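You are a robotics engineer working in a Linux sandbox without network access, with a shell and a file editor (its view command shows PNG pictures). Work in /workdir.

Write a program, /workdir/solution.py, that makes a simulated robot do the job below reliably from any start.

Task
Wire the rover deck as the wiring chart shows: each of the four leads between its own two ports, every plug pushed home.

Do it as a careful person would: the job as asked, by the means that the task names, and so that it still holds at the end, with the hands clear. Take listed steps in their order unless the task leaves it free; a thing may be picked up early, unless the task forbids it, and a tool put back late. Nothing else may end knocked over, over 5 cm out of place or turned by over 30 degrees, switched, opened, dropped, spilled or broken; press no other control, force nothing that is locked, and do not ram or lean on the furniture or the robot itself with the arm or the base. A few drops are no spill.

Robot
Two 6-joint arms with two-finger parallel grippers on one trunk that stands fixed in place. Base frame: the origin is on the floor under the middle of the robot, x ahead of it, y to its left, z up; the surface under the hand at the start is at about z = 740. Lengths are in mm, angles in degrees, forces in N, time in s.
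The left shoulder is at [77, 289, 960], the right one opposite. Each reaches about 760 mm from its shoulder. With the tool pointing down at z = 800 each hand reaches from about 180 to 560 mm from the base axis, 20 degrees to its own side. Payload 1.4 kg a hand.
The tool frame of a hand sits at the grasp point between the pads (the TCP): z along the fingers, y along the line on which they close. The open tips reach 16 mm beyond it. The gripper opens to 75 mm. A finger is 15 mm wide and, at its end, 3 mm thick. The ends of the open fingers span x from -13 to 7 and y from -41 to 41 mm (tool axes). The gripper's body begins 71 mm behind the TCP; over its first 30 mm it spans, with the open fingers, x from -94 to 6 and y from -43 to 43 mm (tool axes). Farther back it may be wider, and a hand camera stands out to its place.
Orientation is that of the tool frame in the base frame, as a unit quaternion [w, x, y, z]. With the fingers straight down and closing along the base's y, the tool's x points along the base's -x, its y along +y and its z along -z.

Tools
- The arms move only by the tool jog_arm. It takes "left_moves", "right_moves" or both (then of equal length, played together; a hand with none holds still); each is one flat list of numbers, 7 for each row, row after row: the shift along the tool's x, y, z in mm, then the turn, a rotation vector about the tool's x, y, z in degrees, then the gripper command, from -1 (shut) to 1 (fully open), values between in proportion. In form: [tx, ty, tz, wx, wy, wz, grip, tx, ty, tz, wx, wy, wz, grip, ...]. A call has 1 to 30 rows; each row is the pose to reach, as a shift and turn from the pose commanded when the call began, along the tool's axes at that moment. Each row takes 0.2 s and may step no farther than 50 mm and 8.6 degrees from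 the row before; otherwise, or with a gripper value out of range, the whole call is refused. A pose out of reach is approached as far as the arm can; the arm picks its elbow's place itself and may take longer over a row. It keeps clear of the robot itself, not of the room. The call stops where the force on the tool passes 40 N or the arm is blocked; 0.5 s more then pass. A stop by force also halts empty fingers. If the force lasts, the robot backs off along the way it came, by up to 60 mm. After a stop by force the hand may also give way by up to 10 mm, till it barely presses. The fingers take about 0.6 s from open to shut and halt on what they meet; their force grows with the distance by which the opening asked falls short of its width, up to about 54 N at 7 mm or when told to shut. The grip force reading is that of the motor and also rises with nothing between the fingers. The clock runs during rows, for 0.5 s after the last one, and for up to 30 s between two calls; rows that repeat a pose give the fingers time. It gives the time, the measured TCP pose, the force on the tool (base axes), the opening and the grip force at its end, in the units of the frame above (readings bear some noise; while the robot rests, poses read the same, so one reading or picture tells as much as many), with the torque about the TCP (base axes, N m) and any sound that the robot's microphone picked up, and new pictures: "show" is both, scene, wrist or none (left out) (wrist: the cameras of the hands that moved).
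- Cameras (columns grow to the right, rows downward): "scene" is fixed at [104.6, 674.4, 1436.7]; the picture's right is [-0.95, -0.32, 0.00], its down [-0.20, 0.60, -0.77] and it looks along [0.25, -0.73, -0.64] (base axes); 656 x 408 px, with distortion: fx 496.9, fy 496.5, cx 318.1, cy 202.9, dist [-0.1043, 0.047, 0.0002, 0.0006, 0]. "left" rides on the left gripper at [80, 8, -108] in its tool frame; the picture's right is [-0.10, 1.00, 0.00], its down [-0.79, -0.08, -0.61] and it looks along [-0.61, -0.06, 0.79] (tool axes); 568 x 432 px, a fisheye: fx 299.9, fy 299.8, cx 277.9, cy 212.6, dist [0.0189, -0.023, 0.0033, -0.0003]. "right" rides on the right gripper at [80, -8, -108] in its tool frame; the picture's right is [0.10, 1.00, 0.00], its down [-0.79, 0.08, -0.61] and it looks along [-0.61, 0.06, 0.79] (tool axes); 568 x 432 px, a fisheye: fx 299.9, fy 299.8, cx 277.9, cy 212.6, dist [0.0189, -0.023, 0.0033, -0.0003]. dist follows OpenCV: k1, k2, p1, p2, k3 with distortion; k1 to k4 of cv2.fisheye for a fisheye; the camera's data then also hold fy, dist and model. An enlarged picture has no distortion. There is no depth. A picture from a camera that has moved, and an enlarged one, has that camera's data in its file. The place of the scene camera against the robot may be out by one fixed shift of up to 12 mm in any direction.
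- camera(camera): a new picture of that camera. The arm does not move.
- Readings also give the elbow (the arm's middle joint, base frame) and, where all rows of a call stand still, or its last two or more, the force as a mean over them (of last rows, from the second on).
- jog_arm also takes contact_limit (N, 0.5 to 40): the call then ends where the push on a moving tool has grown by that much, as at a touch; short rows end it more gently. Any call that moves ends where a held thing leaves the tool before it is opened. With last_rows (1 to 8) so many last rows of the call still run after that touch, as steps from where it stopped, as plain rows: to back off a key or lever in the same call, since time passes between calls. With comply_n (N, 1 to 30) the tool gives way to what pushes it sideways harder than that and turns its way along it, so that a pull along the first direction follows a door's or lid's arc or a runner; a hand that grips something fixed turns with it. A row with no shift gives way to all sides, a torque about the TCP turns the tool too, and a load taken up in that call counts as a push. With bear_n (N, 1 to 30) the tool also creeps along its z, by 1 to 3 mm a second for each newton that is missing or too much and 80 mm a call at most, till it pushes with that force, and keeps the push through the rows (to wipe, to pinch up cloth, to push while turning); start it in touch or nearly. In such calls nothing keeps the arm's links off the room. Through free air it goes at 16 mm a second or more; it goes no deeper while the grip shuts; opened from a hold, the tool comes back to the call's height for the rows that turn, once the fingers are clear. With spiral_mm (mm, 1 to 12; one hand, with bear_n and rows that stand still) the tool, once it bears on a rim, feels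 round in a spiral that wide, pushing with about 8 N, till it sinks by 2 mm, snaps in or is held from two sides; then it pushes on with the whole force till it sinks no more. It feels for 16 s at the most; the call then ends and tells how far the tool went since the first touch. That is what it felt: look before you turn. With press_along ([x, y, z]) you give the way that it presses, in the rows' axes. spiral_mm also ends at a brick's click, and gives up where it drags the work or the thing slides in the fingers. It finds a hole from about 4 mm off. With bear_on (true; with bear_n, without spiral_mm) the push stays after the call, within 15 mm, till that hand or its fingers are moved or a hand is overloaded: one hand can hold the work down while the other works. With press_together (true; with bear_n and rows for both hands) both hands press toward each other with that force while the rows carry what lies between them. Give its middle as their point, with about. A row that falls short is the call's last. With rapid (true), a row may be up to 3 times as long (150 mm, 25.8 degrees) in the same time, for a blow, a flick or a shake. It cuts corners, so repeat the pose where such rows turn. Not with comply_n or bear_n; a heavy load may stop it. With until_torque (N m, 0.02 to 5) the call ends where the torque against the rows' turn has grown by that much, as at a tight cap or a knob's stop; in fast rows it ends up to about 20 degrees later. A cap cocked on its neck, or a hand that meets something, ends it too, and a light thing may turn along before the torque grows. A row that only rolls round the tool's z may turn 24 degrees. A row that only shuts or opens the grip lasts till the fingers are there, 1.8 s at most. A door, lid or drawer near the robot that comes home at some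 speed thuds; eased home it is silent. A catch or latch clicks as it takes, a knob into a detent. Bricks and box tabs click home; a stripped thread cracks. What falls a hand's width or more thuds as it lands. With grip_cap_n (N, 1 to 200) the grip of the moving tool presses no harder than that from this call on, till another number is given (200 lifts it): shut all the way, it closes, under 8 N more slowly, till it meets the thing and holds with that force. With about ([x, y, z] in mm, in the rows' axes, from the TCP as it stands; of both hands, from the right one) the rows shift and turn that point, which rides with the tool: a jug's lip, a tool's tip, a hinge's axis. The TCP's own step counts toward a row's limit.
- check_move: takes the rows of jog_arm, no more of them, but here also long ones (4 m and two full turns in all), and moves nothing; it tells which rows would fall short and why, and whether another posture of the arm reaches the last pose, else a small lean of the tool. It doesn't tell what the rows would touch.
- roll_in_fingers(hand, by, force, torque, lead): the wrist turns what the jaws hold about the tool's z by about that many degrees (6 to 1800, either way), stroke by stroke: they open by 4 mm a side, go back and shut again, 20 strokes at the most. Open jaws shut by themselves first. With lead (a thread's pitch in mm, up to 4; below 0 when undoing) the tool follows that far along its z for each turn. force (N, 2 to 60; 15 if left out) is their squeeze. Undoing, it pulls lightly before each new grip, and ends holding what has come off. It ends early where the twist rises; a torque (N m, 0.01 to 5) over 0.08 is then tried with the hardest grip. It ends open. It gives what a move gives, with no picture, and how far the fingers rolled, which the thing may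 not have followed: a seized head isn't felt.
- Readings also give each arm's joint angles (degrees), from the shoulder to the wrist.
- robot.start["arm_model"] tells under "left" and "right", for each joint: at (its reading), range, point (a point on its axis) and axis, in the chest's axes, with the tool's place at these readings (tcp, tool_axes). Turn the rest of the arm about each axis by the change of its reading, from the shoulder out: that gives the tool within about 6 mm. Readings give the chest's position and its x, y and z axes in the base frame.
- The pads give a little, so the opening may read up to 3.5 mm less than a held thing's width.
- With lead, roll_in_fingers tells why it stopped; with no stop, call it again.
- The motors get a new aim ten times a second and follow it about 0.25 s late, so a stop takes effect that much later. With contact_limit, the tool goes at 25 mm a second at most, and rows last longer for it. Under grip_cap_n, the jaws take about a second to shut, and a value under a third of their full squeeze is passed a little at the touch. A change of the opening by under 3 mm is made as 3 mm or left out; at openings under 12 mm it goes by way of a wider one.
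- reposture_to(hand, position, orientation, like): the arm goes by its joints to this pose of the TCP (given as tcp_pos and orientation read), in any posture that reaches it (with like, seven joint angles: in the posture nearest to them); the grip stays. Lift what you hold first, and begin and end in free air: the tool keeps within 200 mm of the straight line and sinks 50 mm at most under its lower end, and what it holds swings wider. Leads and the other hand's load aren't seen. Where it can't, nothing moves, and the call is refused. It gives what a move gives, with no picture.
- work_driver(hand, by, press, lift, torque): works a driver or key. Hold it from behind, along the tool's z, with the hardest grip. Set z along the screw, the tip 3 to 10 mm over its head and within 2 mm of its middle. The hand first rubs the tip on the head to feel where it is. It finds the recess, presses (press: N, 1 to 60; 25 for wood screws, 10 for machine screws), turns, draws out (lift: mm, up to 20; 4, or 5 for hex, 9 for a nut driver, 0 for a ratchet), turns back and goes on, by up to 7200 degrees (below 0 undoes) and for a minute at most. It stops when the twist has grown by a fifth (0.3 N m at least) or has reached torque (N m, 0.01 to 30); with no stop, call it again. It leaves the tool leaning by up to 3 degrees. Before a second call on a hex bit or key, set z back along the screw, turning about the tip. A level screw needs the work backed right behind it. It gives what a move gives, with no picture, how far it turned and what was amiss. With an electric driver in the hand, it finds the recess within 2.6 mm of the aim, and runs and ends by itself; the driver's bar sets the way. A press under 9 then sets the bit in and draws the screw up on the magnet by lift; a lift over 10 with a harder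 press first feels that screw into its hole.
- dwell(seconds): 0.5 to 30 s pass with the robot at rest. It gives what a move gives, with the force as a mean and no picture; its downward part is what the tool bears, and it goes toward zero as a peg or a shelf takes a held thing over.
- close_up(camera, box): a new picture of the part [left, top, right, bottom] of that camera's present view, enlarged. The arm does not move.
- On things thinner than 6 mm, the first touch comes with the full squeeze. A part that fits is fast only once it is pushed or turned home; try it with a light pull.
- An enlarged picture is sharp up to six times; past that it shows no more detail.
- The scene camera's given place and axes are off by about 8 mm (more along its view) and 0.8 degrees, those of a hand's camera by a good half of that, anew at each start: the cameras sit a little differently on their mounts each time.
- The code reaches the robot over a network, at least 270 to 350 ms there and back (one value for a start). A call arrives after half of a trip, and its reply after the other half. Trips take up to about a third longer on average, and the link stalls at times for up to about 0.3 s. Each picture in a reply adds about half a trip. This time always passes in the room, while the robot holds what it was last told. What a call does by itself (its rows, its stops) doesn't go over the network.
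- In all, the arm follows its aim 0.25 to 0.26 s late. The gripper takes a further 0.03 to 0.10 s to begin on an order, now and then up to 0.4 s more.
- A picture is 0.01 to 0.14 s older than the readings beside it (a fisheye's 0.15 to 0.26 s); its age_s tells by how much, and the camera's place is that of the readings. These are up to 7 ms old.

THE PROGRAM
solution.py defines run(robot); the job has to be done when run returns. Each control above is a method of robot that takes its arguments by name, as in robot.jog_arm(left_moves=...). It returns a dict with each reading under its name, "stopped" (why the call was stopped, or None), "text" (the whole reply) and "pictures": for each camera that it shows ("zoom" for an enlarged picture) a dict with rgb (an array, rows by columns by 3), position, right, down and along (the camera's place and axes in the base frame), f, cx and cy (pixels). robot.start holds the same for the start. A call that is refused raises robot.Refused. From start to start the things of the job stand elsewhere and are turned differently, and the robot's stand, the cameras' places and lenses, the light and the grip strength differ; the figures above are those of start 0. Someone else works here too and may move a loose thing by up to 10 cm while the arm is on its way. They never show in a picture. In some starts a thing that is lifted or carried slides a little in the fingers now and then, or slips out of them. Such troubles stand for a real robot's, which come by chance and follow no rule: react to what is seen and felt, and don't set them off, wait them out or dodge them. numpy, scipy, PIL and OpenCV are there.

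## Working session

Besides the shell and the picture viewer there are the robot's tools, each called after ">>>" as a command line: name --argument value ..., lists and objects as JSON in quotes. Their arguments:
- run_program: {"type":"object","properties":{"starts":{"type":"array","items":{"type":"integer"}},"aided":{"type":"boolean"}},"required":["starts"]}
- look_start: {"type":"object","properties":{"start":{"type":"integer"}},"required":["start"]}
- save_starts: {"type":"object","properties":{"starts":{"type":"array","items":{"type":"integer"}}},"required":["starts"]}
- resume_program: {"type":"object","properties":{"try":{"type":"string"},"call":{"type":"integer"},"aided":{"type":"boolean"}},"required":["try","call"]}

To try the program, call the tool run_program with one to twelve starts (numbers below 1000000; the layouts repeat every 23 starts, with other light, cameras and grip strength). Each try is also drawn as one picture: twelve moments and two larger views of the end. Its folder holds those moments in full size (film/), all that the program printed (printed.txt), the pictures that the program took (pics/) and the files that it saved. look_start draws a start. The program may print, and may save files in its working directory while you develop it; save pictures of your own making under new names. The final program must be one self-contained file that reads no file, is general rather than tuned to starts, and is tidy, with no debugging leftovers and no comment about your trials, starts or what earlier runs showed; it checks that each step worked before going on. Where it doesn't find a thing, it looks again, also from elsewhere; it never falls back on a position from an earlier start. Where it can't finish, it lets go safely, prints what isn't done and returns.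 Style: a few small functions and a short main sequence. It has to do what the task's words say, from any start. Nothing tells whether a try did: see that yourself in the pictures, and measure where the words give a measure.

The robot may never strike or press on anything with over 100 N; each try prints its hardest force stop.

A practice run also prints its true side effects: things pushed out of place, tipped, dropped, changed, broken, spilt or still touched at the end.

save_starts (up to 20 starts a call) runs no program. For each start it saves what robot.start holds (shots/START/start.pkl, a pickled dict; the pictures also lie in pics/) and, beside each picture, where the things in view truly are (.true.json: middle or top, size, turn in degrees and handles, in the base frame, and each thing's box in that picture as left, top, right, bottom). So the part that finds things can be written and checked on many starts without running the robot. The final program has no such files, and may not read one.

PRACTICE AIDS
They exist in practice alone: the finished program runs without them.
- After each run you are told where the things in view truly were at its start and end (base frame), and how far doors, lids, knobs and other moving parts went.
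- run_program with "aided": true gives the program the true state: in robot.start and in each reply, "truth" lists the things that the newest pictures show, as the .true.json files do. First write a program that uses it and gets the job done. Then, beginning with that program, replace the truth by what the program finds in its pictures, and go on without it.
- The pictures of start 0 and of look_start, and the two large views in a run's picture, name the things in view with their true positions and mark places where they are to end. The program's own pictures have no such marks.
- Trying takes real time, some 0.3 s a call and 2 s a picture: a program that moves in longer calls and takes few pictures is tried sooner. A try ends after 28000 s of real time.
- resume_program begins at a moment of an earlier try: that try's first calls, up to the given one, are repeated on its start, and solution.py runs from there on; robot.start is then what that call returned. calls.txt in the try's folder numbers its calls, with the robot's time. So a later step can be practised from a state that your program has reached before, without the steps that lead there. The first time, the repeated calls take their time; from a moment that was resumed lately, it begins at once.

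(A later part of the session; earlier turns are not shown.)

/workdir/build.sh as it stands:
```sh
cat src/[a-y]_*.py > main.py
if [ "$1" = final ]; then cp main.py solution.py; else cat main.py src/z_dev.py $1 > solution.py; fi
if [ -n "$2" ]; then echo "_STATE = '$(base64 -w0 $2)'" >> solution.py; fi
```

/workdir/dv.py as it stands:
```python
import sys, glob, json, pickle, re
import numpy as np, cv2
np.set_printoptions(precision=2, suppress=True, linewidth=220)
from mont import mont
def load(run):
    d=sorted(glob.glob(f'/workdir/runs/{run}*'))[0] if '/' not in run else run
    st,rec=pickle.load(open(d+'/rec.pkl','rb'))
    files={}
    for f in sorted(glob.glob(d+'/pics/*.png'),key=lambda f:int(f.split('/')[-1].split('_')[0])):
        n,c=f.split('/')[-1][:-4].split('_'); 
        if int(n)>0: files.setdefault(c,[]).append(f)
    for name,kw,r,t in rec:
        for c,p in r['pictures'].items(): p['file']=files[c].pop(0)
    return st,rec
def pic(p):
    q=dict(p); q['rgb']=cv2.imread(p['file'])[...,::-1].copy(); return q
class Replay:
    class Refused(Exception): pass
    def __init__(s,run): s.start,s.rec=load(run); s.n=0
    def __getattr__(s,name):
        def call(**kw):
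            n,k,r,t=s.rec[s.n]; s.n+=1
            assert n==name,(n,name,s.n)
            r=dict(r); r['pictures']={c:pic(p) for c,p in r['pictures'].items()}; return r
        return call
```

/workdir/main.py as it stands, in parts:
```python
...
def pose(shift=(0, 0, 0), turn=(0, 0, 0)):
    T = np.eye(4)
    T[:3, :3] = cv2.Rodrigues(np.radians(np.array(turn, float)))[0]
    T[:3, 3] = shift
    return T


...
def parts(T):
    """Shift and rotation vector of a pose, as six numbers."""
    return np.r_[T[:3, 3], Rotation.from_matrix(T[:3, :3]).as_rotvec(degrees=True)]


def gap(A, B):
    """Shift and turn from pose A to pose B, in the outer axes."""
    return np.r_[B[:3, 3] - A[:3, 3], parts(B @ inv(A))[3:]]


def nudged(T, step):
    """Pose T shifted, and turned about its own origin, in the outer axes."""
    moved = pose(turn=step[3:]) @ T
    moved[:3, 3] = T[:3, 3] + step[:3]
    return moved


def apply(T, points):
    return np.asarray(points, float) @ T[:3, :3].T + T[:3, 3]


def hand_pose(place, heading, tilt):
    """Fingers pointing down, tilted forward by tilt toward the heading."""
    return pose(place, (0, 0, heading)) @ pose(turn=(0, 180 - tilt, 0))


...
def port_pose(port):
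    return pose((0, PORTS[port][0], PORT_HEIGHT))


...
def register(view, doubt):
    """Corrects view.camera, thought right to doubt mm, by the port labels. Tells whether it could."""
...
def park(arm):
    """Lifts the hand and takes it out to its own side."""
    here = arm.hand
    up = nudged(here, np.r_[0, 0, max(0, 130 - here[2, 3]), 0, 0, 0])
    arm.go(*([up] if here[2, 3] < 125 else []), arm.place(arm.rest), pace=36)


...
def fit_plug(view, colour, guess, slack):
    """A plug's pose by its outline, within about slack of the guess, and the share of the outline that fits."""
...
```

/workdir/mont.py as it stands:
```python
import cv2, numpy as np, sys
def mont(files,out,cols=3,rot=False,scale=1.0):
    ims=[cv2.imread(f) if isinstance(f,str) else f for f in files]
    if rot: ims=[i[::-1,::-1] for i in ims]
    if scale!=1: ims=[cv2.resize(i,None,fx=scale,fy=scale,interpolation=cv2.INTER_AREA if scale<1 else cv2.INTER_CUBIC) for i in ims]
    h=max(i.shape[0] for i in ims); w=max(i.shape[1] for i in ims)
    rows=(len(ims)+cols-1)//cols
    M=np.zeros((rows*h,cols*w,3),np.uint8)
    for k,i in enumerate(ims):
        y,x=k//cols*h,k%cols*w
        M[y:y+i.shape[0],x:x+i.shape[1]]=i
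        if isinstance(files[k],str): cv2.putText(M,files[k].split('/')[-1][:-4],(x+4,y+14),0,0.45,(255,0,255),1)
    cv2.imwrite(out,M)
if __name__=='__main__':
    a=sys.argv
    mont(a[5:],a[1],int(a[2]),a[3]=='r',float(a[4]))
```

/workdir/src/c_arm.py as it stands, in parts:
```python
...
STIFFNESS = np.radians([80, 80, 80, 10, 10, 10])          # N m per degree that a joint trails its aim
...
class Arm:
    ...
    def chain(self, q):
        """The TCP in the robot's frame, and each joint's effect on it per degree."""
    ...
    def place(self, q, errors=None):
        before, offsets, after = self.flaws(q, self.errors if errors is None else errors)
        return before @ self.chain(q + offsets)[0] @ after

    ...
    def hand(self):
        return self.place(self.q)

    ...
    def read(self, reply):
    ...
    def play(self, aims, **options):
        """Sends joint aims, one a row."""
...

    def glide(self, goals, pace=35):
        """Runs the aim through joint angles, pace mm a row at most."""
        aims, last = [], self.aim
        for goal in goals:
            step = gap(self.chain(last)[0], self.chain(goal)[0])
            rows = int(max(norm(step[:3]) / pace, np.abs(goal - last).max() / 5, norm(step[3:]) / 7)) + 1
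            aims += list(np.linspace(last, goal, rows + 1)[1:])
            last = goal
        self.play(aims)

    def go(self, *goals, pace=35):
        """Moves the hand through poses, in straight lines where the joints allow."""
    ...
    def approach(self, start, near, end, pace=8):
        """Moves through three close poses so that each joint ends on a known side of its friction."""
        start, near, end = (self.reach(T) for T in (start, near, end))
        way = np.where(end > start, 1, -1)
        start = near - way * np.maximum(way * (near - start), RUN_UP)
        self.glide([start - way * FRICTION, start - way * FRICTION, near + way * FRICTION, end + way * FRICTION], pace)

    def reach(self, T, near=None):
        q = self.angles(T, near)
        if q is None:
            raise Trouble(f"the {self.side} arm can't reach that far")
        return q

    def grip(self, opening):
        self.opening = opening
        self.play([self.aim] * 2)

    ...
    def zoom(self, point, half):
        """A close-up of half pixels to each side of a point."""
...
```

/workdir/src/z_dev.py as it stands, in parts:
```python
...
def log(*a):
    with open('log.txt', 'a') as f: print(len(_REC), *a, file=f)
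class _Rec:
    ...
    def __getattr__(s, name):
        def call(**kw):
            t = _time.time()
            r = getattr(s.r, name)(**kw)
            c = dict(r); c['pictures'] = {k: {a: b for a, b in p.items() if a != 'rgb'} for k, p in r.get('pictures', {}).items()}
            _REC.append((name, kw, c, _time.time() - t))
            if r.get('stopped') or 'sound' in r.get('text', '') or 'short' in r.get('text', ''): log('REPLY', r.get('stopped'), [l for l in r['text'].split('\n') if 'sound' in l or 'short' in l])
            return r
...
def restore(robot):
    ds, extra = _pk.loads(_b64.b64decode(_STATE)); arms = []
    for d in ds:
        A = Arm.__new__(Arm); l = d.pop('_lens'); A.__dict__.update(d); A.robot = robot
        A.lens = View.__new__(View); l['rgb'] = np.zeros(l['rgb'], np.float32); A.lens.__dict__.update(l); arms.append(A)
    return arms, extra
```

View /workdir/v/m.png

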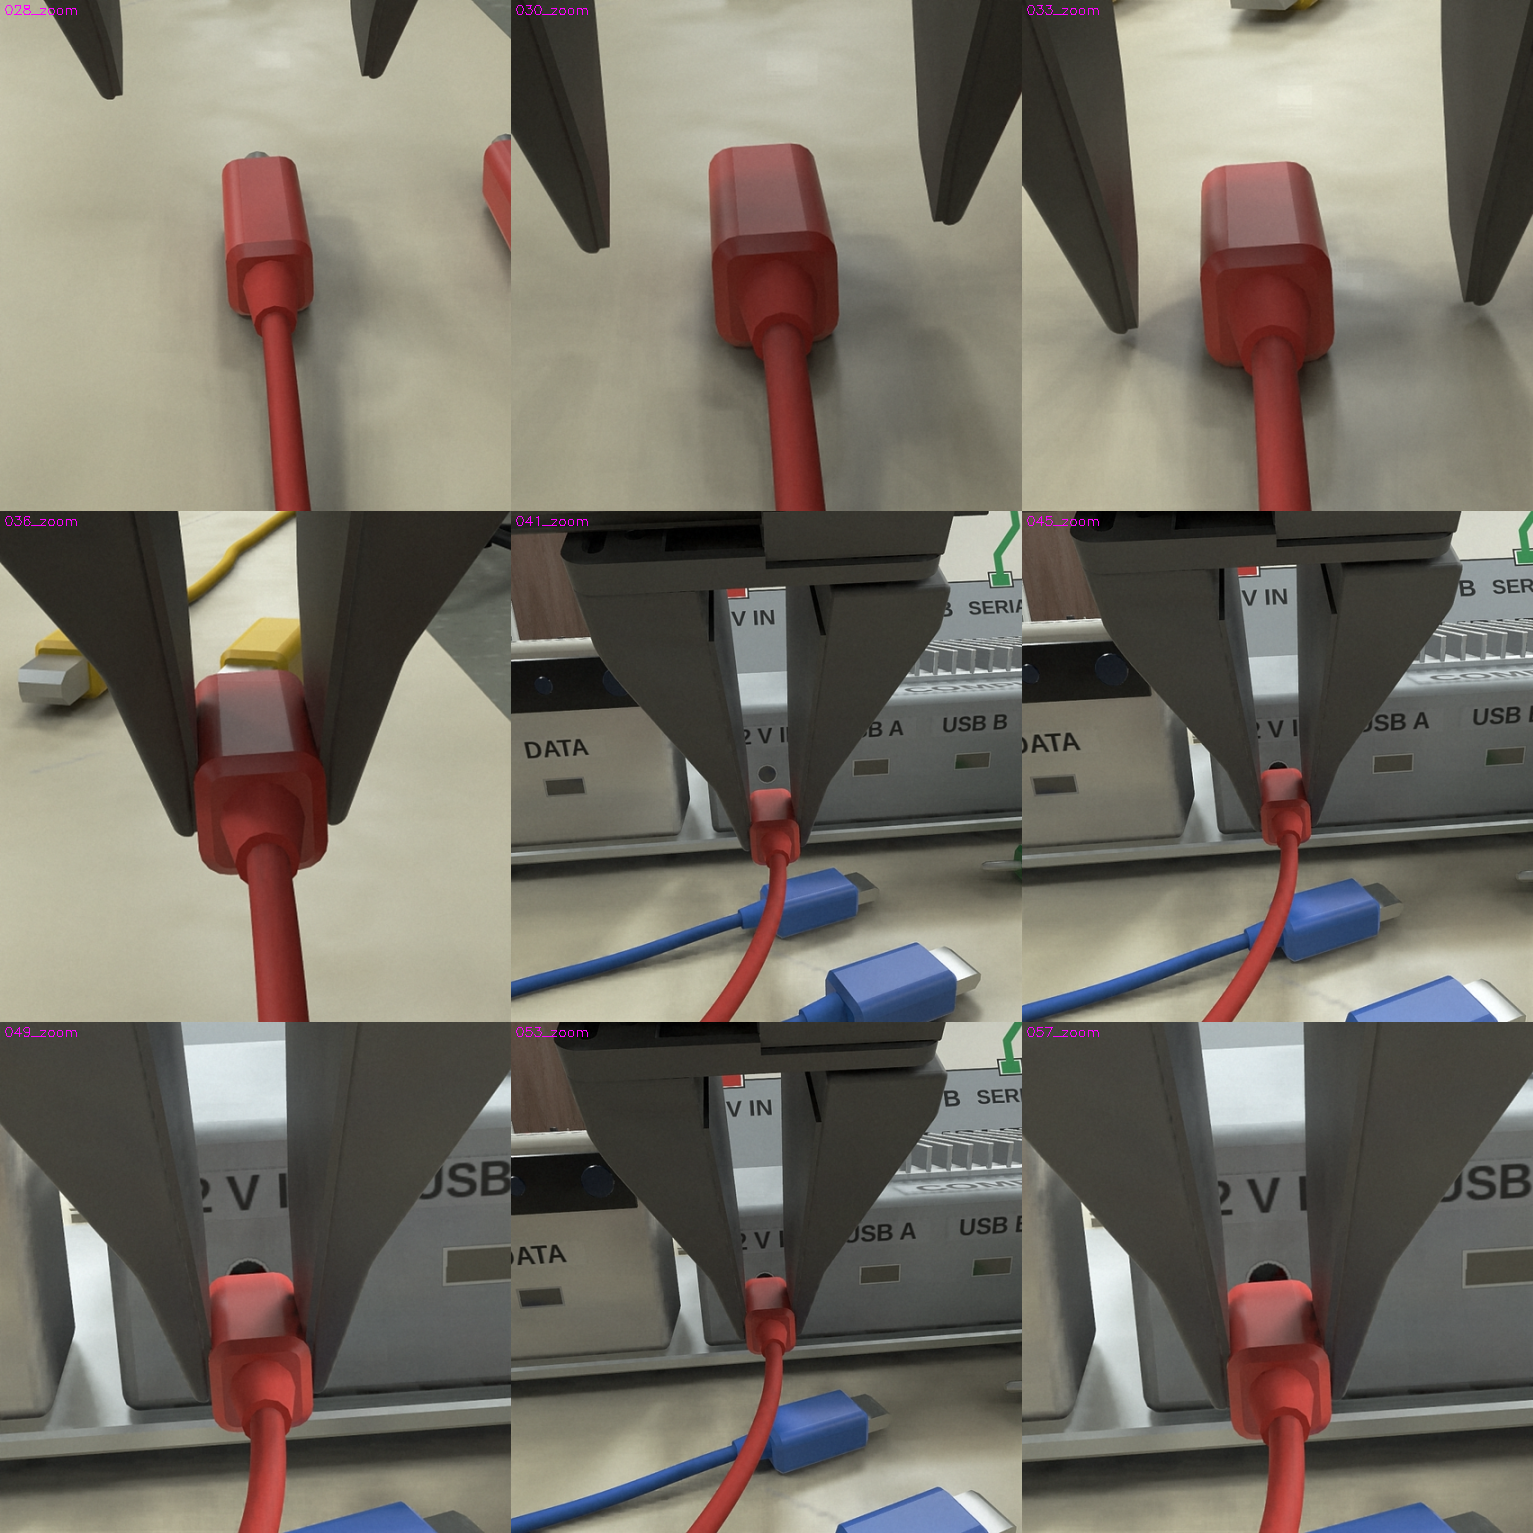

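```bash
cd /workdir; python3 - <<'E'
s=open('src/c_arm.py').read()
a=s.index("    def reach(")
s=s[:a]+'''    def pressing(self, q, point, force):
        """How far the aims must lie beyond q for a point of the hand to press with a force."""
        levers = [apply(self.place(q + step), point) - apply(self.place(q - step), point) for step in np.eye(6) / 2]
        return np.degrees(np.dot(levers, force)) / 1000 / STIFFNESS

'''+s[a:]
open('src/c_arm.py','w').write(s)
E
cat > e4.py <<'E'
def measure(A,c,held,P,tag):
    v=A.zoom(P[:3,3],130); c0=v.camera; hand=A.place(v.q)
    plug,q=fit_plug(v,c,hand@held,np.array([1,.5,1,1,3,1])); h2=inv(hand)@plug
    ok=register(v,6); true=v.camera@inv(c0)@plug; true0=v.camera@inv(c0)@hand@held
    log(tag,ok,'%.2f'%q,'plug',gap(P,true),'rigid',gap(P,true0),'model',gap(P,hand@held),'F',A.force)
    return gap(hand@held,true0)
@harness
def run(robot):
    (L,R),held=restore(robot)
    P=port_pose('COMPUTER: 12 V IN'); off=np.zeros(6)
    at=lambda d: nudged(P@pose((-9-d,0,0)),-off)@inv(held)
    L.approach(at(25),at(12),at(4)); off=measure(L,'red',held,P,'pre')
    L.approach(at(16),at(5),at(-5)); measure(L,'red',held,P,'in')
    q=L.reach(at(-9))
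    for F in (4,8,12,18,25,32):
        L.glide([q+L.pressing(q,held[:3,3],(F,0,0))],8); L.play([L.aim]*2); measure(L,'red',held,P,'F%d'%F)
    L.glide([q],10); measure(L,'red',held,P,'relaxed')
    L.grip(26); measure(L,'red',held,P,'open')
    L.go(nudged(L.hand,np.array([-8,0,30,0,0,0.])),nudged(L.hand,np.array([-60,0,60,0,0,0.])))
    L.zoom(P[:3,3],70)
    L.go(hand_pose((-60,130,70),-50,25)); L.zoom(P[:3,3],50)
    park(L); L.play([L.aim],show='both')
E
sh build.sh e4.py runs/008_start0/cp_b.pkl; sed -n 29,33p runs/008_start0/calls.txt | cut -c1-150
```

```text
29 64.7 s jog_arm
30 65.8 s jog_arm
31 66.5 s close_up
32 68.9 s jog_arm
33 71.5 s jog_arm
```

>>> resume_program --try "runs/008_start0" --call 31

```text
start 0: the program crashed; ended at 87 s after 14 calls; force stops 0; side effects: rv red lead b is still touched; picture: runs/009_start0/film.png
truly, at the start (base frame, mm): red deck lead middle [283.0, 155.0, 743.0]; red plug middle [250.0, 48.0, 746.0], turned 175.0 degrees; red plug middle [296.0, 44.0, 746.0], turned 175.0 degrees; blue deck lead middle [380.0, 186.0, 743.0]; blue plug middle [393.0, 76.0, 746.0], turned -161.0 degrees; blue plug middle [436.0, 90.0, 746.0], turned -161.0 degrees; green deck lead middle [422.0, -109.0, 743.0]; green plug middle [403.0, 4.0, 746.0], turned -2.0 degrees; green plug middle [449.0, 2.0, 746.0], turned -2.0 degrees; yellow deck lead middle [237.0, -233.0, 742.0]; yellow plug middle [270.0, -115.0, 747.0], turned -26.0 degrees; yellow plug middle [311.0, -135.0, 747.0], turned -26.0 degrees
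truly, at the end (base frame, mm): red deck lead middle [329.0, 150.0, 751.0]; red plug middle [250.0, 47.0, 746.0], turned 170.0 degrees; red plug middle [461.0, 100.0, 776.0], turned -90.0 degrees; blue deck lead middle [380.0, 186.0, 743.0]; blue plug middle [393.0, 76.0, 746.0], turned -161.0 degrees; blue plug middle [436.0, 90.0, 746.0], turned -161.0 degrees; green deck lead middle [422.0, -109.0, 743.0]; green plug middle [403.0, 4.0, 746.0], turned -2.0 degrees; green plug middle [449.0, 2.0, 746.0], turned -2.0 degrees; yellow deck lead middle [237.0, -233.0, 742.0]; yellow plug middle [270.0, -115.0, 747.0], turned -26.0 degrees; yellow plug middle [311.0, -135.0, 747.0], turned -26.0 degrees; wiring chart middle [739.0, -59.0, 873.0], turned -91.0 degrees; gps receiver middle [410.0, 520.0, 748.0], turned -90.0 degrees
truly, parts that move: teal mailer right inner wall turns from 90 (shut) to 0 (open) degrees: 0 at the start, 0 to 0 on the way, 0 at the end; teal mailer right wall top turns from 90 (shut) to 0 (open) degrees: 0 at the start, 0 to 0 on the way, 0 at the end; teal mailer right front ear turns from 90 (shut) to 0 (open) degrees: -0 at the start, -0 to -0 on the way, -0 at the end
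Traceback (most recent call last):
  File "solution.py", line 669, in run
    try: f(_Rec(robot))
         ~^^^^^^^^^^^^^
  File "solution.py", line 703, in run
    L.glide([q+L.pressing(q,held[:3,3],(F,0,0))],8); L.play([L.aim]*2); measure(L,'red',held,P,'F%d'%F)
    ~~~~~~~^^^^^^^^^^^^^^^^^^^^^^^^^^^^^^^^^^^^^^^^
  File "solution.py", line 358, in glide
    self.play(aims)
    ~~~~~~~~~^^^^^^
  File "solution.py", line 348, in play
    raise Trouble(f"the {self.side} arm was stopped: {reply['stopped']}")
<run_path>.Trouble: the left arm was stopped: stopped in row 7 (left hand): the arm was blocked; the commanded pose is now the measured one
```

```bash
cd /workdir; grep -v "^ " runs/009_start0/log.txt | cut -c1-250; python3 mont.py v/m.png 3 r 0.8 $(ls runs/009_start0/pics/*zoom.png | tail -5); python3 - <<'E'
from dv import *
st,rec=load('009')
for r in rec[-5:]: 
    if r[0]=='jog_arm': print(np.reshape(r[1]['left_moves'],(-1,7))); print(r[2]['text'][:700])
E
```

```text
2 pre True 0.86 plug [-14.36  -0.79   0.1    0.14   0.07  -0.22] rigid [-14.34  -1.08   0.27   0.03  -0.01   0.07] model [-15.13   0.54  -0.25   0.13  -0.14   0.04] F [-1.8  1.7  1. ]
4 in True 0.82 plug [-9.69 -0.33  0.45  0.35  0.45 -0.41] rigid [-9.68 -0.62  0.63  0.2   0.52 -0.19] model [-10.14   1.43  -0.03   0.35   0.42  -0.11] F [-4.8  1.4  2. ]
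7 F4 True 0.87 plug [-8.64 -0.27  0.56  0.49  0.79 -0.68] rigid [-8.55 -0.56  0.74  0.21  0.85 -0.5 ] model [-7.58  2.28  0.9   0.48  0.42 -0.21] F [-8.8  1.2  0.7]
10 F8 True 0.87 plug [-7.45 -0.24  0.48  0.15  0.58 -0.67] rigid [-7.55 -0.59  0.7   0.01  0.74 -0.55] model [-5.59  2.58  1.7   0.32  0.15 -0.06] F [-9.8  1.   0.2]
13 F12 True 0.82 plug [-6.39 -0.22  0.46  0.13  0.34 -0.52] rigid [-6.38 -0.58  0.68 -0.03  0.42 -0.46] model [-3.29  3.21  2.08  0.3  -0.24  0.11] F [-14.1   0.4   0.8]
14 REPLY stopped in row 7 (left hand): the arm was blocked; the commanded pose is now the measured one []
14 Traceback (most recent call last):
<run_path>.Trouble: the left arm was stopped: stopped in row 7 (left hand): the arm was blocked; the commanded pose is now the measured one

14 real time 29.97663140296936 cpu 1.222656817 {'close_up': (5, 6), 'jog_arm': (9, 23)}
[[ -6.35  -0.8    0.55   0.07  -1.2   -0.49  -1.  ]
 [-12.72  -1.54   1.     0.14  -2.39  -0.98  -1.  ]
 [-19.11  -2.23   1.33   0.21  -3.58  -1.48  -1.  ]
 [-25.52  -2.87   1.55   0.27  -4.77  -1.98  -1.  ]
 [-31.95  -3.46   1.66   0.34  -5.96  -2.49  -1.  ]]
time: 82.0
left_tcp_pos: [457.1, 98.9, 792.5]
left_orientation: [0.291, 0.011, 0.957, 0.0]
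left_contact_force: [-11.8, -0.6, -1.4]
left_moment: [0.02, 0.23, -0.03]
left_grip_width: 12.0
left_grasp_force: 54.2
left_joint angles: [30.5, 33.4, 0.0, 110.2, 6.3, 106.1, 24.9]
left_elbow: [202.1, 215.9, 1180.9]
right_tcp_pos: [275.2, -342.3, 944.6]
right_orientation: [-0.004, 0.003, 1.0, 0.001]
right_contact_force: [-0.6, 0.0, 0.6]
right_moment: [0.03, 0.0, -0.07]
right_grip_width: 75.0
right_grasp_force: 0.1
right_joint angles: [-9.3, -0.9, 0.0, 113.7, 67.7, 90.0, -9.0]
right_elbow: [75.0, -303.1, 1224.0]
left joints allow a turn about the tool's z of: [140.0, -90.0]
chest position: [-0.2, 0.2, 96
[[ 0.  0. -0.  0. -0.  0. -1.]
 [ 0.  0. -0.  0. -0.  0. -1.]]
time: 83.3
left_tcp_pos: [457.0, 98.9, 792.3]
left_orientation: [0.291, 0.011, 0.957, 0.0]
left_contact_force: [-14.1, 0.4, 0.8]
left_mean force: [-13.68, 0.7, 0.19]
left_moment: [0.01, 0.14, -0.02]
left_grip_width: 12.0
left_grasp_force: 53.6
left_joint angles: [30.5, 33.4, 0.0, 110.2, 6.4, 106.1, 24.9]
left_elbow: [202.0, 215.9, 1179.9]
right_tcp_pos: [275.2, -342.3, 944.6]
right_orientation: [-0.004, 0.003, 1.0, 0.001]
right_contact_force: [0.1, 0.8, -0.1]
right_mean force: [-0.38, 0.23, 0.57]
right_moment: [0.02, 0.0, -0.03]
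right_grip_width: 75.0
right_grasp_force: 0.0
right_joint angles: [-9.3, -0.9, 0.0, 113.7, 67.7, 90.0, -9.0]
right_elbow: [76.1, -302.9, 1224.1]
left joints allow a 
[[ -6.83  -0.86   0.71   0.06  -1.27  -0.55  -1.  ]
 [-13.68  -1.67   1.3    0.12  -2.54  -1.11  -1.  ]
 [-20.56  -2.41   1.77   0.18  -3.81  -1.67  -1.  ]
 [-27.45  -3.09   2.1    0.24  -5.08  -2.24  -1.  ]
 [-34.37  -3.71   2.31   0.29  -6.34  -2.81  -1.  ]
 [-41.29  -4.26   2.4    0.34  -7.61  -3.39  -1.  ]
 [-48.23  -4.75   2.36   0.39  -8.87  -3.98  -1.  ]]
time: 86.7
left_tcp_pos: [454.2, 97.2, 791.1]
left_orientation: [0.282, 0.013, 0.959, -0.004]
left_contact_force: [-0.8, -1.2, -2.5]
left_moment: [0.1, 0.12, -0.02]
left_grip_width: 12.0
left_grasp_force: 53.9
left_joint angles: [30.6, 33.5, 0.0, 110.0, 7.1, 105.3, 25.0]
left_elbow: [203.0, 216.0, 1180.0]
right_tcp_pos: [275.2, -342.0, 944.6]
right_orientation: [-0.004, 0.003, 1.0, 0.002]
right_contact_force: [-0.5, 0.6, 0.1]
right_moment: [0.03, -0.06, -0.01]
right_grip_width: 75.0
right_grasp_force: 0.0
right_joint angles: [-9.3, -0.9, 0.0, 113.7, 67.8, 89.9, -9.0]
right_elbow: [76.0, -302.0, 1224.2]
left joints allow a turn about the tool's z of: [150.0, -90.0]
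chest position: [0.1, 0.2, 
```

View /workdir/v/m.png

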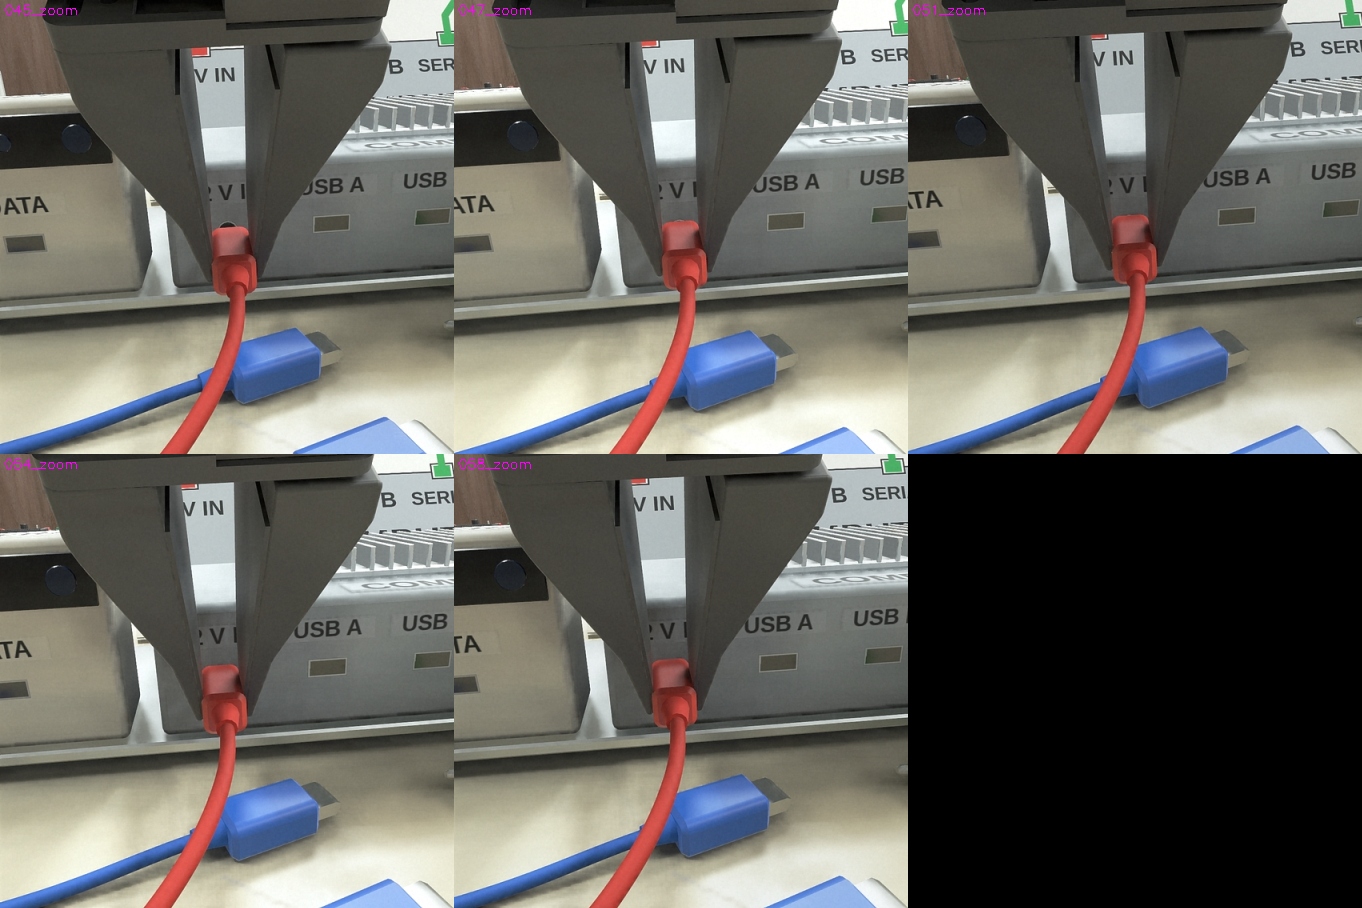

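```bash
cd /workdir; python3 - <<'E'
s=open('e4.py').read()
a=s.index("    for F in"); b=s.index("    L.glide([q],10)")
s=s[:a]+'''    try:
        for F in range(3,37,3):
            L.glide([q+L.pressing(q,held[:3,3],(F,0,0))],8)
            if F>9: measure(L,'red',held,P,'F%d'%F); log('   ',L.aim-L.q)
        for F in range(33,0,-3): L.glide([q+L.pressing(q,held[:3,3],(F,0,0))],10)
    except Trouble as e: log(e)
'''+s[b:]
open('e4.py','w').write(s)
E
sh build.sh e4.py runs/008_start0/cp_b.pkl
```

```text
(no output)
```

>>> resume_program --try "runs/008_start0" --call 31

```text
start 0: the program ran to its end; ended at 103 s after 22 calls; force stops 0; side effects: none; picture: runs/010_start0/film.png
truly, at the start (base frame, mm): red deck lead middle [283.0, 155.0, 743.0]; red plug middle [250.0, 48.0, 746.0], turned 175.0 degrees; red plug middle [296.0, 44.0, 746.0], turned 175.0 degrees; blue deck lead middle [380.0, 186.0, 743.0]; blue plug middle [393.0, 76.0, 746.0], turned -161.0 degrees; blue plug middle [436.0, 90.0, 746.0], turned -161.0 degrees; green deck lead middle [422.0, -109.0, 743.0]; green plug middle [403.0, 4.0, 746.0], turned -2.0 degrees; green plug middle [449.0, 2.0, 746.0], turned -2.0 degrees; yellow deck lead middle [237.0, -233.0, 742.0]; yellow plug middle [270.0, -115.0, 747.0], turned -26.0 degrees; yellow plug middle [311.0, -135.0, 747.0], turned -26.0 degrees
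truly, at the end (base frame, mm): red deck lead middle [329.0, 151.0, 751.0]; red plug middle [250.0, 47.0, 746.0], turned 170.0 degrees; red plug middle [461.0, 100.0, 776.0], turned -90.0 degrees; blue deck lead middle [380.0, 186.0, 743.0]; blue plug middle [393.0, 76.0, 746.0], turned -161.0 degrees; blue plug middle [436.0, 90.0, 746.0], turned -161.0 degrees; green deck lead middle [422.0, -109.0, 743.0]; green plug middle [403.0, 4.0, 746.0], turned -2.0 degrees; green plug middle [449.0, 2.0, 746.0], turned -2.0 degrees; yellow deck lead middle [237.0, -233.0, 742.0]; yellow plug middle [270.0, -115.0, 747.0], turned -26.0 degrees; yellow plug middle [311.0, -135.0, 747.0], turned -26.0 degrees; gps receiver middle [410.0, 520.0, 748.0], turned -90.0 degrees; teal mailer right inner wall middle [373.0, 617.0, 741.0], turned to 0.0 degrees (shut 90.0, open 0.0); teal mailer right wall top middle [373.0, 649.0, 741.0], turned to 0.0 degrees (shut 90.0, open 0.0); teal mailer right front ear middle [291.0, 691.0, 741.0], turned to -0.0 degrees (shut 90.0, open 0.0)
truly, parts that move: teal mailer right inner wall turns from 90 (shut) to 0 (open) degrees: 0 at the start, 0 to 0 on the way, 0 at the end; teal mailer right wall top turns from 90 (shut) to 0 (open) degrees: 0 at the start, 0 to 0 on the way, 0 at the end; teal mailer right front ear turns from 90 (shut) to 0 (open) degrees: -0 at the start, -0 to -0 on the way, -0 at the end
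```

```bash
cd /workdir; d=$(ls -d runs/* | tail -1); cut -c1-250 $d/log.txt; python3 mont.py v/m.png 2 r 1 $(ls $d/pics/*zoom.png | tail -2)
```

```text
2 pre True 0.87 plug [-13.72  -1.26   1.26   0.12  -0.08   0.06] rigid [-13.65  -1.54   1.43  -0.01  -0.11   0.34] model [-14.4    0.21   1.03   0.1   -0.22   0.3 ] F [-3.   0.9  0.2]
4 in True 0.82 plug [-9.8  -0.33  0.54  0.33  0.64 -0.53] rigid [-9.77 -0.61  0.71  0.2   0.67 -0.26] model [-10.13   1.41   0.03   0.37   0.59  -0.2 ] F [-4.9  2.   0.6]
9 F12 True 0.83 plug [-6.4  -0.2   0.48  0.18  0.53 -0.51] rigid [-6.44 -0.58  0.71  0.06  0.61 -0.5 ] model [-3.33  3.29  2.23  0.38 -0.11  0.04] F [-13.9   0.7  -0.3]
9     [ -1.84  -0.63  -3.38 -14.38   5.1   -0.04]
11 F15 True 0.83 plug [-5.83 -0.19  0.47  0.12  0.39 -0.48] rigid [-5.86 -0.58  0.66  0.07  0.46 -0.48] model [-1.86  3.64  2.76  0.4  -0.36  0.16] F [-17.8   2.2   1.3]
11     [ -2.24  -1.01  -3.96 -17.81   6.24  -0.05]
12 REPLY stopped in row 4 (left hand): the arm was blocked; the commanded pose is now the measured one []
12 the left arm was stopped: stopped in row 4 (left hand): the arm was blocked; the commanded pose is now the measured one
14 relaxed True 0.86 plug [-5.73 -0.27  0.56  0.01  0.86 -0.51] rigid [-5.65 -0.62  0.73 -0.11  0.86 -0.37] model [-5.96  1.76  0.55  0.11  0.67 -0.25] F [-3.1 -0.6  1.6]
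16 open True 0.95 plug [-4.12 -0.18 -0.07 -0.19 -0.27 -0.46] rigid [-1.86 -0.2   2.13 -0.2  -0.35 -0.17] model [-2.41  1.8   2.06  0.03 -0.14  0.02] F [-2.3 -0.6  0.6]
22 real time 43.01365518569946 cpu 1.312105168 {'jog_arm': (14, 33), 'close_up': (8, 10)}
```

View /workdir/v/m.png

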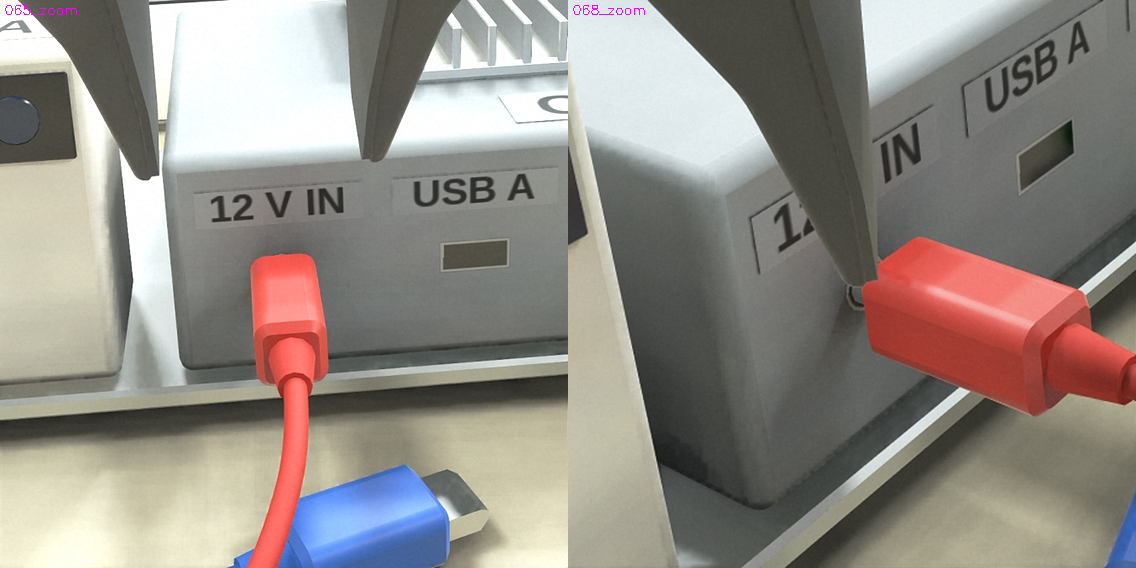

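```bash
cd /workdir; python3 - <<'E'
from dv import *
from main import *
st,rec=load('010')
for r in rec[7:13]: 
    if r[0]=='jog_arm': print(np.reshape(r[1]['left_moves'],(-1,7))[-1]); print([l for l in r[2]['text'].split('\n') if not l.startswith(('right','chest'))])
print(st['arm_model']['left'])
E
```

```text
[-23.95  -2.72   1.61   0.25  -4.47  -1.88  -1.  ]
['time: 79.4', 'left_tcp_pos: [456.9, 98.8, 792.1]', 'left_orientation: [0.289, 0.011, 0.957, 0.001]', 'left_contact_force: [-13.9, 0.7, -0.3]', 'left_moment: [0.02, 0.13, -0.01]', 'left_grip_width: 12.0', 'left_grasp_force: 54.2', 'left_joint angles: [30.5, 33.4, 0.0, 110.0, 6.7, 106.1, 24.9]', 'left_elbow: [202.8, 215.9, 1180.0]', "left joints allow a turn about the tool's z of: [140.0, -90.0]"]
[-24.01  -2.75   1.95   0.21  -4.45  -1.95  -1.  ]
['time: 81.8', 'left_tcp_pos: [458.2, 99.0, 792.6]', 'left_orientation: [0.291, 0.01, 0.957, 0.002]', 'left_contact_force: [-17.8, 2.2, 1.3]', 'left_moment: [-0.05, 0.11, -0.03]', 'left_grip_width: 12.0', 'left_grasp_force: 54.2', 'left_joint angles: [30.5, 33.5, 0.0, 109.9, 6.5, 106.3, 24.9]', 'left_elbow: [202.8, 215.9, 1180.0]', "left joints allow a turn about the tool's z of: [140.0, -90.0]"]
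[-24.04  -2.81   2.29   0.18  -4.42  -2.02  -1.  ]
['time: 84.5', 'left_tcp_pos: [454.2, 97.1, 790.9]', 'left_orientation: [0.282, 0.014, 0.959, -0.002]', 'left_contact_force: [0.2, -0.5, -3.2]', 'left_moment: [0.04, 0.14, -0.03]', 'left_grip_width: 12.0', 'left_grasp_force: 53.6', 'left_joint angles: [30.6, 33.6, 0.0, 109.8, 7.4, 105.4, 25.0]', 'left_elbow: [203.1, 215.1, 1179.9]', "left joints allow a turn about the tool's z of: [150.0, -90.0]", 'stops so far: 1', 'stopped in row 4 (left hand): the arm was blocked; the commanded pose is now the measured one']
[-3.44  0.62  3.81 -0.17 -0.85 -0.32 -1.  ]
['time: 85.5', 'left_tcp_pos: [454.6, 97.4, 790.7]', 'left_orientation: [0.282, 0.013, 0.959, -0.001]', 'left_contact_force: [-3.1, -0.6, 1.6]', 'left_moment: [-0.02, -0.06, 0.04]', 'left_grip_width: 12.0', 'left_grasp_force: 54.1', 'left_joint angles: [30.6, 33.6, 0.0, 109.8, 7.2, 105.4, 25.0]', 'left_elbow: [203.1, 215.1, 1179.9]', "left joints allow a turn about the tool's z of: [150.0, -90.0]", 'stops so far: 1']
{'at': [33.41, 19.59, 0.0, 82.33, 77.31, 89.37, 33.08], 'range': [[-148.0, 173.0], [-88.0, 118.0], [0.0, 0.0], [2.0, 175.0], [-88.0, 88.0], [2.0, 178.0], [-118.0, 118.0]], 'point': [[60.0, 300.0, -40.9], [76.7, 289.0, 0.0], [76.7, 289.0, 0.0], [150.6, 240.2, 248.7], [361.0, 101.4, 256.8], [394.8, 79.2, 183.4], [362.1, 100.3, 147.6]], 'axis': [[0.0, 0.0, -1.0], [0.5506, 0.8348, 0.0], [0.0, 0.0, 0.0], [0.5506, 0.8348, 0.0], [0.5506, 0.8348, 0.0], [0.8347, -0.5505, 0.0135], [-0.0052, 0.0166, 0.9998]], 'slides': [False, False, False, False, False, False, False], 'tcp': [318.7, 98.4, 16.3], 'tool_axes': [[-1.0, 0.0057, -0.0053], [0.0058, 0.9998, -0.0166], [0.0052, -0.0166, -0.9998]]}
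```

```bash
cd /workdir; python3 - <<'E'
s=open('e4.py').read()
a=s.index("    try:"); 
s=s[:a]+'''    def bear(F0,F1,n,N,**kw):
        L.glide([q+L.pressing(q,held[:3,3],(F0,0,0))],20)
        T0=L.chain(L.aim)[0]; d=T0[:3,:3].T@L.chain(q)[0][:3,:3]@held[:3,0]
        rows=[]
        for F in np.linspace(F0,F1,n):
            T=L.chain(q+L.pressing(q,held[:3,3],(F,0,0)))[0]; rows+=[0,0,0,*parts(inv(T0)@T)[3:],-1]
        r=robot.jog_arm(left_moves=[float(x) for x in rows],bear_n=N,press_along=[float(x) for x in d],**kw); L.read(r)
        log([l for l in r['text'].split('\\n') if not l.startswith(('right','chest'))]); measure(L,'red',held,P,'bear')
        r=robot.jog_arm(left_moves=[0,0,0,0,0,0,-1]*3); L.read(r); measure(L,'red',held,P,'after')
    bear(14,22,20,30)
'''
open('e5.py','w').write(s)
E
sh build.sh e5.py runs/008_start0/cp_b.pkl
```

```text
(no output)
```

>>> resume_program --try "runs/008_start0" --call 31

```text
start 0: the program ran to its end; ended at 81 s after 9 calls; force stops 1, the hardest at 40 N; side effects: rv red lead b is still touched; picture: runs/011_start0/film.png
truly, at the start (base frame, mm): red deck lead middle [283.0, 155.0, 743.0]; red plug middle [250.0, 48.0, 746.0], turned 175.0 degrees; red plug middle [296.0, 44.0, 746.0], turned 175.0 degrees; blue deck lead middle [380.0, 186.0, 743.0]; blue plug middle [393.0, 76.0, 746.0], turned -161.0 degrees; blue plug middle [436.0, 90.0, 746.0], turned -161.0 degrees; green deck lead middle [422.0, -109.0, 743.0]; green plug middle [403.0, 4.0, 746.0], turned -2.0 degrees; green plug middle [449.0, 2.0, 746.0], turned -2.0 degrees; yellow deck lead middle [237.0, -233.0, 742.0]; yellow plug middle [270.0, -115.0, 747.0], turned -26.0 degrees; yellow plug middle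 [311.0, -135.0, 747.0], turned -26.0 degrees
truly, at the end (base frame, mm): red deck lead middle [333.0, 150.0, 752.0]; red plug middle [250.0, 47.0, 746.0], turned 166.0 degrees; red plug middle [466.0, 100.0, 777.0], turned -90.0 degrees; blue deck lead middle [380.0, 186.0, 743.0]; blue plug middle [393.0, 76.0, 746.0], turned -161.0 degrees; blue plug middle [436.0, 90.0, 746.0], turned -161.0 degrees; green deck lead middle [422.0, -109.0, 743.0]; green plug middle [403.0, 4.0, 746.0], turned -2.0 degrees; green plug middle [449.0, 2.0, 746.0], turned -2.0 degrees; yellow deck lead middle [237.0, -233.0, 742.0]; yellow plug middle [270.0, -115.0, 747.0], turned -26.0 degrees; yellow plug middle [311.0, -135.0, 747.0], turned -26.0 degrees; wiring chart middle [739.0, -59.0, 873.0], turned -91.0 degrees; gps receiver middle [410.0, 520.0, 748.0], turned -90.0 degrees
```

```bash
cd /workdir; d=$(ls -d runs/* | tail -1); cut -c1-900 $d/log.txt
```

```text
2 pre True 0.85 plug [-14.42  -0.81   0.12   0.17   0.04  -0.27] rigid [-14.34  -1.08   0.27   0.03  -0.02   0.07] model [-15.05   0.68  -0.09   0.14  -0.13   0.01] F [-2.8  0.8  0.2]
4 in True 0.82 plug [-9.83 -0.34  0.45  0.4   0.35 -0.48] rigid [-9.8  -0.62  0.62  0.22  0.4  -0.22] model [-10.18   1.39  -0.12   0.35   0.33  -0.2 ] F [-4.9  1.8  1.5]
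6 REPLY stopped in row 13 (left hand): the force on the tool passed its limit at 40 N (the readings are from after the stop); the commanded pose is now the measured one []
6 ['time: 78.0', 'left_tcp_pos: [459.0, 97.2, 791.2]', 'left_orientation: [0.264, 0.016, 0.964, 0.006]', 'left_contact_force: [-1.3, -0.7, -3.6]', 'left_moment: [0.09, 0.14, 0.0]', 'left_grip_width: 12.0', 'left_grasp_force: 54.0', 'left_joint angles: [30.2, 35.4, 0.0, 105.6, 12.0, 104.9, 24.7]', 'left_elbow: [210.3, 213.1, 1175.0]', "left joints allow a turn about the tool's z of: [150.0, -90.0]", 'heard: snap', 'stops so far: 1, the hardest at 40 N', 'stopped in row 13 (left hand): the force on the tool passed its limit at 40 N (the readings are from after the stop); the commanded pose is now the measured one']
7 bear True 0.77 plug [-1.07 -0.22  0.77  0.79  2.4  -0.21] rigid [-0.87 -0.67  0.8   0.78  2.61 -0.32] model [-1.45  0.99  0.49  1.    2.79 -0.29] F [-1.3 -0.7 -3.6]
9 after True 0.74 plug [-1.03 -0.22  0.76  0.81  2.36 -0.22] rigid [-0.88 -0.67  0.8   0.78  2.61 -0.3 ] model [-1.33  1.01  0.44  1.    2.77 -0.29] F [ 0.  -0.3  1.3]
9 real time 28.814759492874146 cpu 1.002454011 {'jog_arm': (5, 22), 'close_up': (4, 6)}
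```

```bash
cd /workdir; python3 - <<'E'
s=open('e5.py').read()
a=s.index("    def bear"); 
s=s[:a]+'''    def bear(n,N,**kw):
        T0=L.chain(L.aim)[0]; d=T0[:3,:3].T@L.chain(q)[0][:3,:3]@held[:3,0]
        r=robot.jog_arm(left_moves=[0,0,0,0,0,0,-1]*n,bear_n=N,press_along=[float(x) for x in d],**kw); L.read(r)
        log([l for l in r['text'].split('\\n') if not l.startswith(('right','chest','left_elb','left joints','left_gr'))]); measure(L,'red',held,P,'bear%d'%N)
    bear(10,10); bear(10,16); bear(10,22); bear(10,28)
    r=robot.jog_arm(left_moves=[0,0,0,0,0,0,-1]*3); L.read(r); measure(L,'red',held,P,'after')
'''
open('e5.py','w').write(s)
E
sh build.sh e5.py runs/008_start0/cp_b.pkl
```

```text
(no output)
```

>>> resume_program --try "runs/008_start0" --call 31

```text
start 0: the program ran to its end; ended at 89 s after 14 calls; force stops 0; side effects: rv red lead b is still touched; picture: runs/012_start0/film.png
truly, at the start (base frame, mm): red deck lead middle [283.0, 155.0, 743.0]; red plug middle [250.0, 48.0, 746.0], turned 175.0 degrees; red plug middle [296.0, 44.0, 746.0], turned 175.0 degrees; blue deck lead middle [380.0, 186.0, 743.0]; blue plug middle [393.0, 76.0, 746.0], turned -161.0 degrees; blue plug middle [436.0, 90.0, 746.0], turned -161.0 degrees; green deck lead middle [422.0, -109.0, 743.0]; green plug middle [403.0, 4.0, 746.0], turned -2.0 degrees; green plug middle [449.0, 2.0, 746.0], turned -2.0 degrees; yellow deck lead middle [237.0, -233.0, 742.0]; yellow plug middle [270.0, -115.0, 747.0], turned -26.0 degrees; yellow plug middle [311.0, -135.0, 747.0], turned -26.0 degrees
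truly, at the end (base frame, mm): red deck lead middle [336.0, 150.0, 763.0]; red plug middle [251.0, 46.0, 746.0], turned 163.0 degrees; red plug middle [461.0, 101.0, 785.0], turned -95.0 degrees; blue deck lead middle [380.0, 186.0, 743.0]; blue plug middle [393.0, 76.0, 746.0], turned -161.0 degrees; blue plug middle [436.0, 90.0, 746.0], turned -161.0 degrees; green deck lead middle [422.0, -109.0, 743.0]; green plug middle [403.0, 4.0, 746.0], turned -2.0 degrees; green plug middle [449.0, 2.0, 746.0], turned -2.0 degrees; yellow deck lead middle [237.0, -233.0, 742.0]; yellow plug middle [270.0, -115.0, 747.0], turned -26.0 degrees; yellow plug middle [311.0, -135.0, 747.0], turned -26.0 degrees; wiring chart middle [739.0, -59.0, 873.0], turned -91.0 degrees; gps receiver middle [410.0, 520.0, 748.0], turned -90.0 degrees
```

```bash
cd /workdir; d=$(ls -d runs/* | tail -1); cut -c1-900 $d/log.txt
```

```text
2 pre True 0.87 plug [-13.72  -1.26   1.26   0.12  -0.08   0.06] rigid [-13.65  -1.54   1.43  -0.01  -0.11   0.34] model [-14.4    0.21   1.03   0.1   -0.22   0.3 ] F [-3.   0.9  0.2]
4 in True 0.82 plug [-9.8  -0.33  0.54  0.33  0.64 -0.53] rigid [-9.77 -0.61  0.71  0.2   0.67 -0.26] model [-10.13   1.41   0.03   0.37   0.59  -0.2 ] F [-4.9  2.   0.6]
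5 ['time: 75.5', 'left_tcp_pos: [454.1, 98.2, 791.3]', 'left_orientation: [0.25, 0.025, 0.968, 0.008]', 'left_contact_force: [-10.5, 2.5, 7.0]', 'left_mean force: [-10.46, 2.79, 6.1]', 'left_moment: [0.0, -0.17, 0.05]', 'left_joint angles: [30.2, 35.4, 0.0, 105.0, 14.1, 104.2, 23.9]']
6 bear10 True 0.87 plug [-7.79 -0.08  0.98  1.6   4.77 -1.66] rigid [-7.77 -0.42  1.19  1.36  4.77 -1.56] model [-7.16  2.16 -0.01  1.62  4.55 -1.32] F [-10.5   2.5   7. ]
7 ['time: 79.0', 'left_tcp_pos: [457.3, 99.2, 792.9]', 'left_orientation: [0.206, 0.038, 0.978, 0.014]', 'left_contact_force: [-14.5, 2.4, 11.8]', 'left_mean force: [-15.86, 3.27, 11.15]', 'left_moment: [-0.02, -0.25, 0.09]', 'left_joint angles: [29.2, 38.5, 0.0, 97.6, 23.1, 102.0, 22.5]']
8 bear16 True 0.83 plug [-7.07  0.09  1.97  2.55 10.14 -2.84] rigid [-6.95 -0.28  2.12  2.38 10.08 -2.72] model [-4.74  2.45  0.19  2.7   9.59 -2.44] F [-14.5   2.4  11.8]
9 ['time: 82.5', 'left_tcp_pos: [460.7, 99.9, 794.5]', 'left_orientation: [0.151, 0.048, 0.987, 0.021]', 'left_contact_force: [-20.1, 2.3, 15.9]', 'left_mean force: [-20.51, 3.42, 15.32]', 'left_moment: [-0.03, -0.28, 0.08]', 'left_joint angles: [28.0, 43.3, 0.0, 87.4, 34.5, 99.4, 21.1]']
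10 bear22 True 0.82 plug [-6.69  0.1   2.78  3.59 17.07 -3.96] rigid [-6.5  -0.18  2.92  3.39 16.77 -3.64] model [-2.56  3.38  0.13  3.75 16.01 -3.35] F [-20.1   2.3  15.9]
11 ['time: 86.2', 'left_tcp_pos: [464.7, 100.5, 796.5]', 'left_orientation: [0.071, 0.056, 0.996, 0.026]', 'left_contact_force: [-25.1, 2.4, 18.1]', 'left_mean force: [-25.14, 3.61, 17.64]', 'left_moment: [-0.06, -0.47, 0.14]', 'left_joint angles: [26.6, 51.8, 0.0, 71.1, 50.8, 96.0, 19.7]']
12 bear28 True 0.79 plug [-7.    0.37  4.2   4.38 26.14 -4.23] rigid [-6.85 -0.05  4.16  4.26 26.2  -4.23] model [-0.73  3.4   0.61  4.68 25.05 -3.98] F [-25.1   2.4  18.1]
14 after True 0.79 plug [-7.04  0.44  4.26  4.33 26.18 -4.03] rigid [-6.85 -0.06  4.17  4.24 26.24 -4.22] model [-0.79  3.37  0.66  4.66 25.08 -3.98] F [-24.5   3.1  18.2]
14 real time 51.6572048664093 cpu 1.189178051 {'close_up': (7, 11), 'jog_arm': (7, 40)}
```

```bash
cd /workdir; python3 - <<'E'
s=open('src/c_arm.py').read()
s=s.replace("def glide(self, goals, pace=35):","def glide(self, goals, pace=35, **options):").replace("        self.play(aims)\n","        self.play(aims, **options)\n")
open('src/c_arm.py','w').write(s)
s=open('src/z_dev.py').read()
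s=s.replace("'sound' in r.get","'heard' in r.get").replace("'sound' in l","'heard' in l")
open('src/z_dev.py','w').write(s)
s=open('e5.py').read()
a=s.index("    def bear"); 
s=s[:a]+'''    try:
        for F in (14,18,21,24,27,30,33,15,0):
            L.glide([q+L.pressing(q,held[:3,3],(F,0,0))],12,comply_n=30); measure(L,'red',held,P,'F%d'%F); log('   ',L.aim-L.q)
    except Trouble as e: log(e)
'''
open('e5.py','w').write(s)
E
sh build.sh e5.py runs/008_start0/cp_b.pkl
```

```text
(no output)
```

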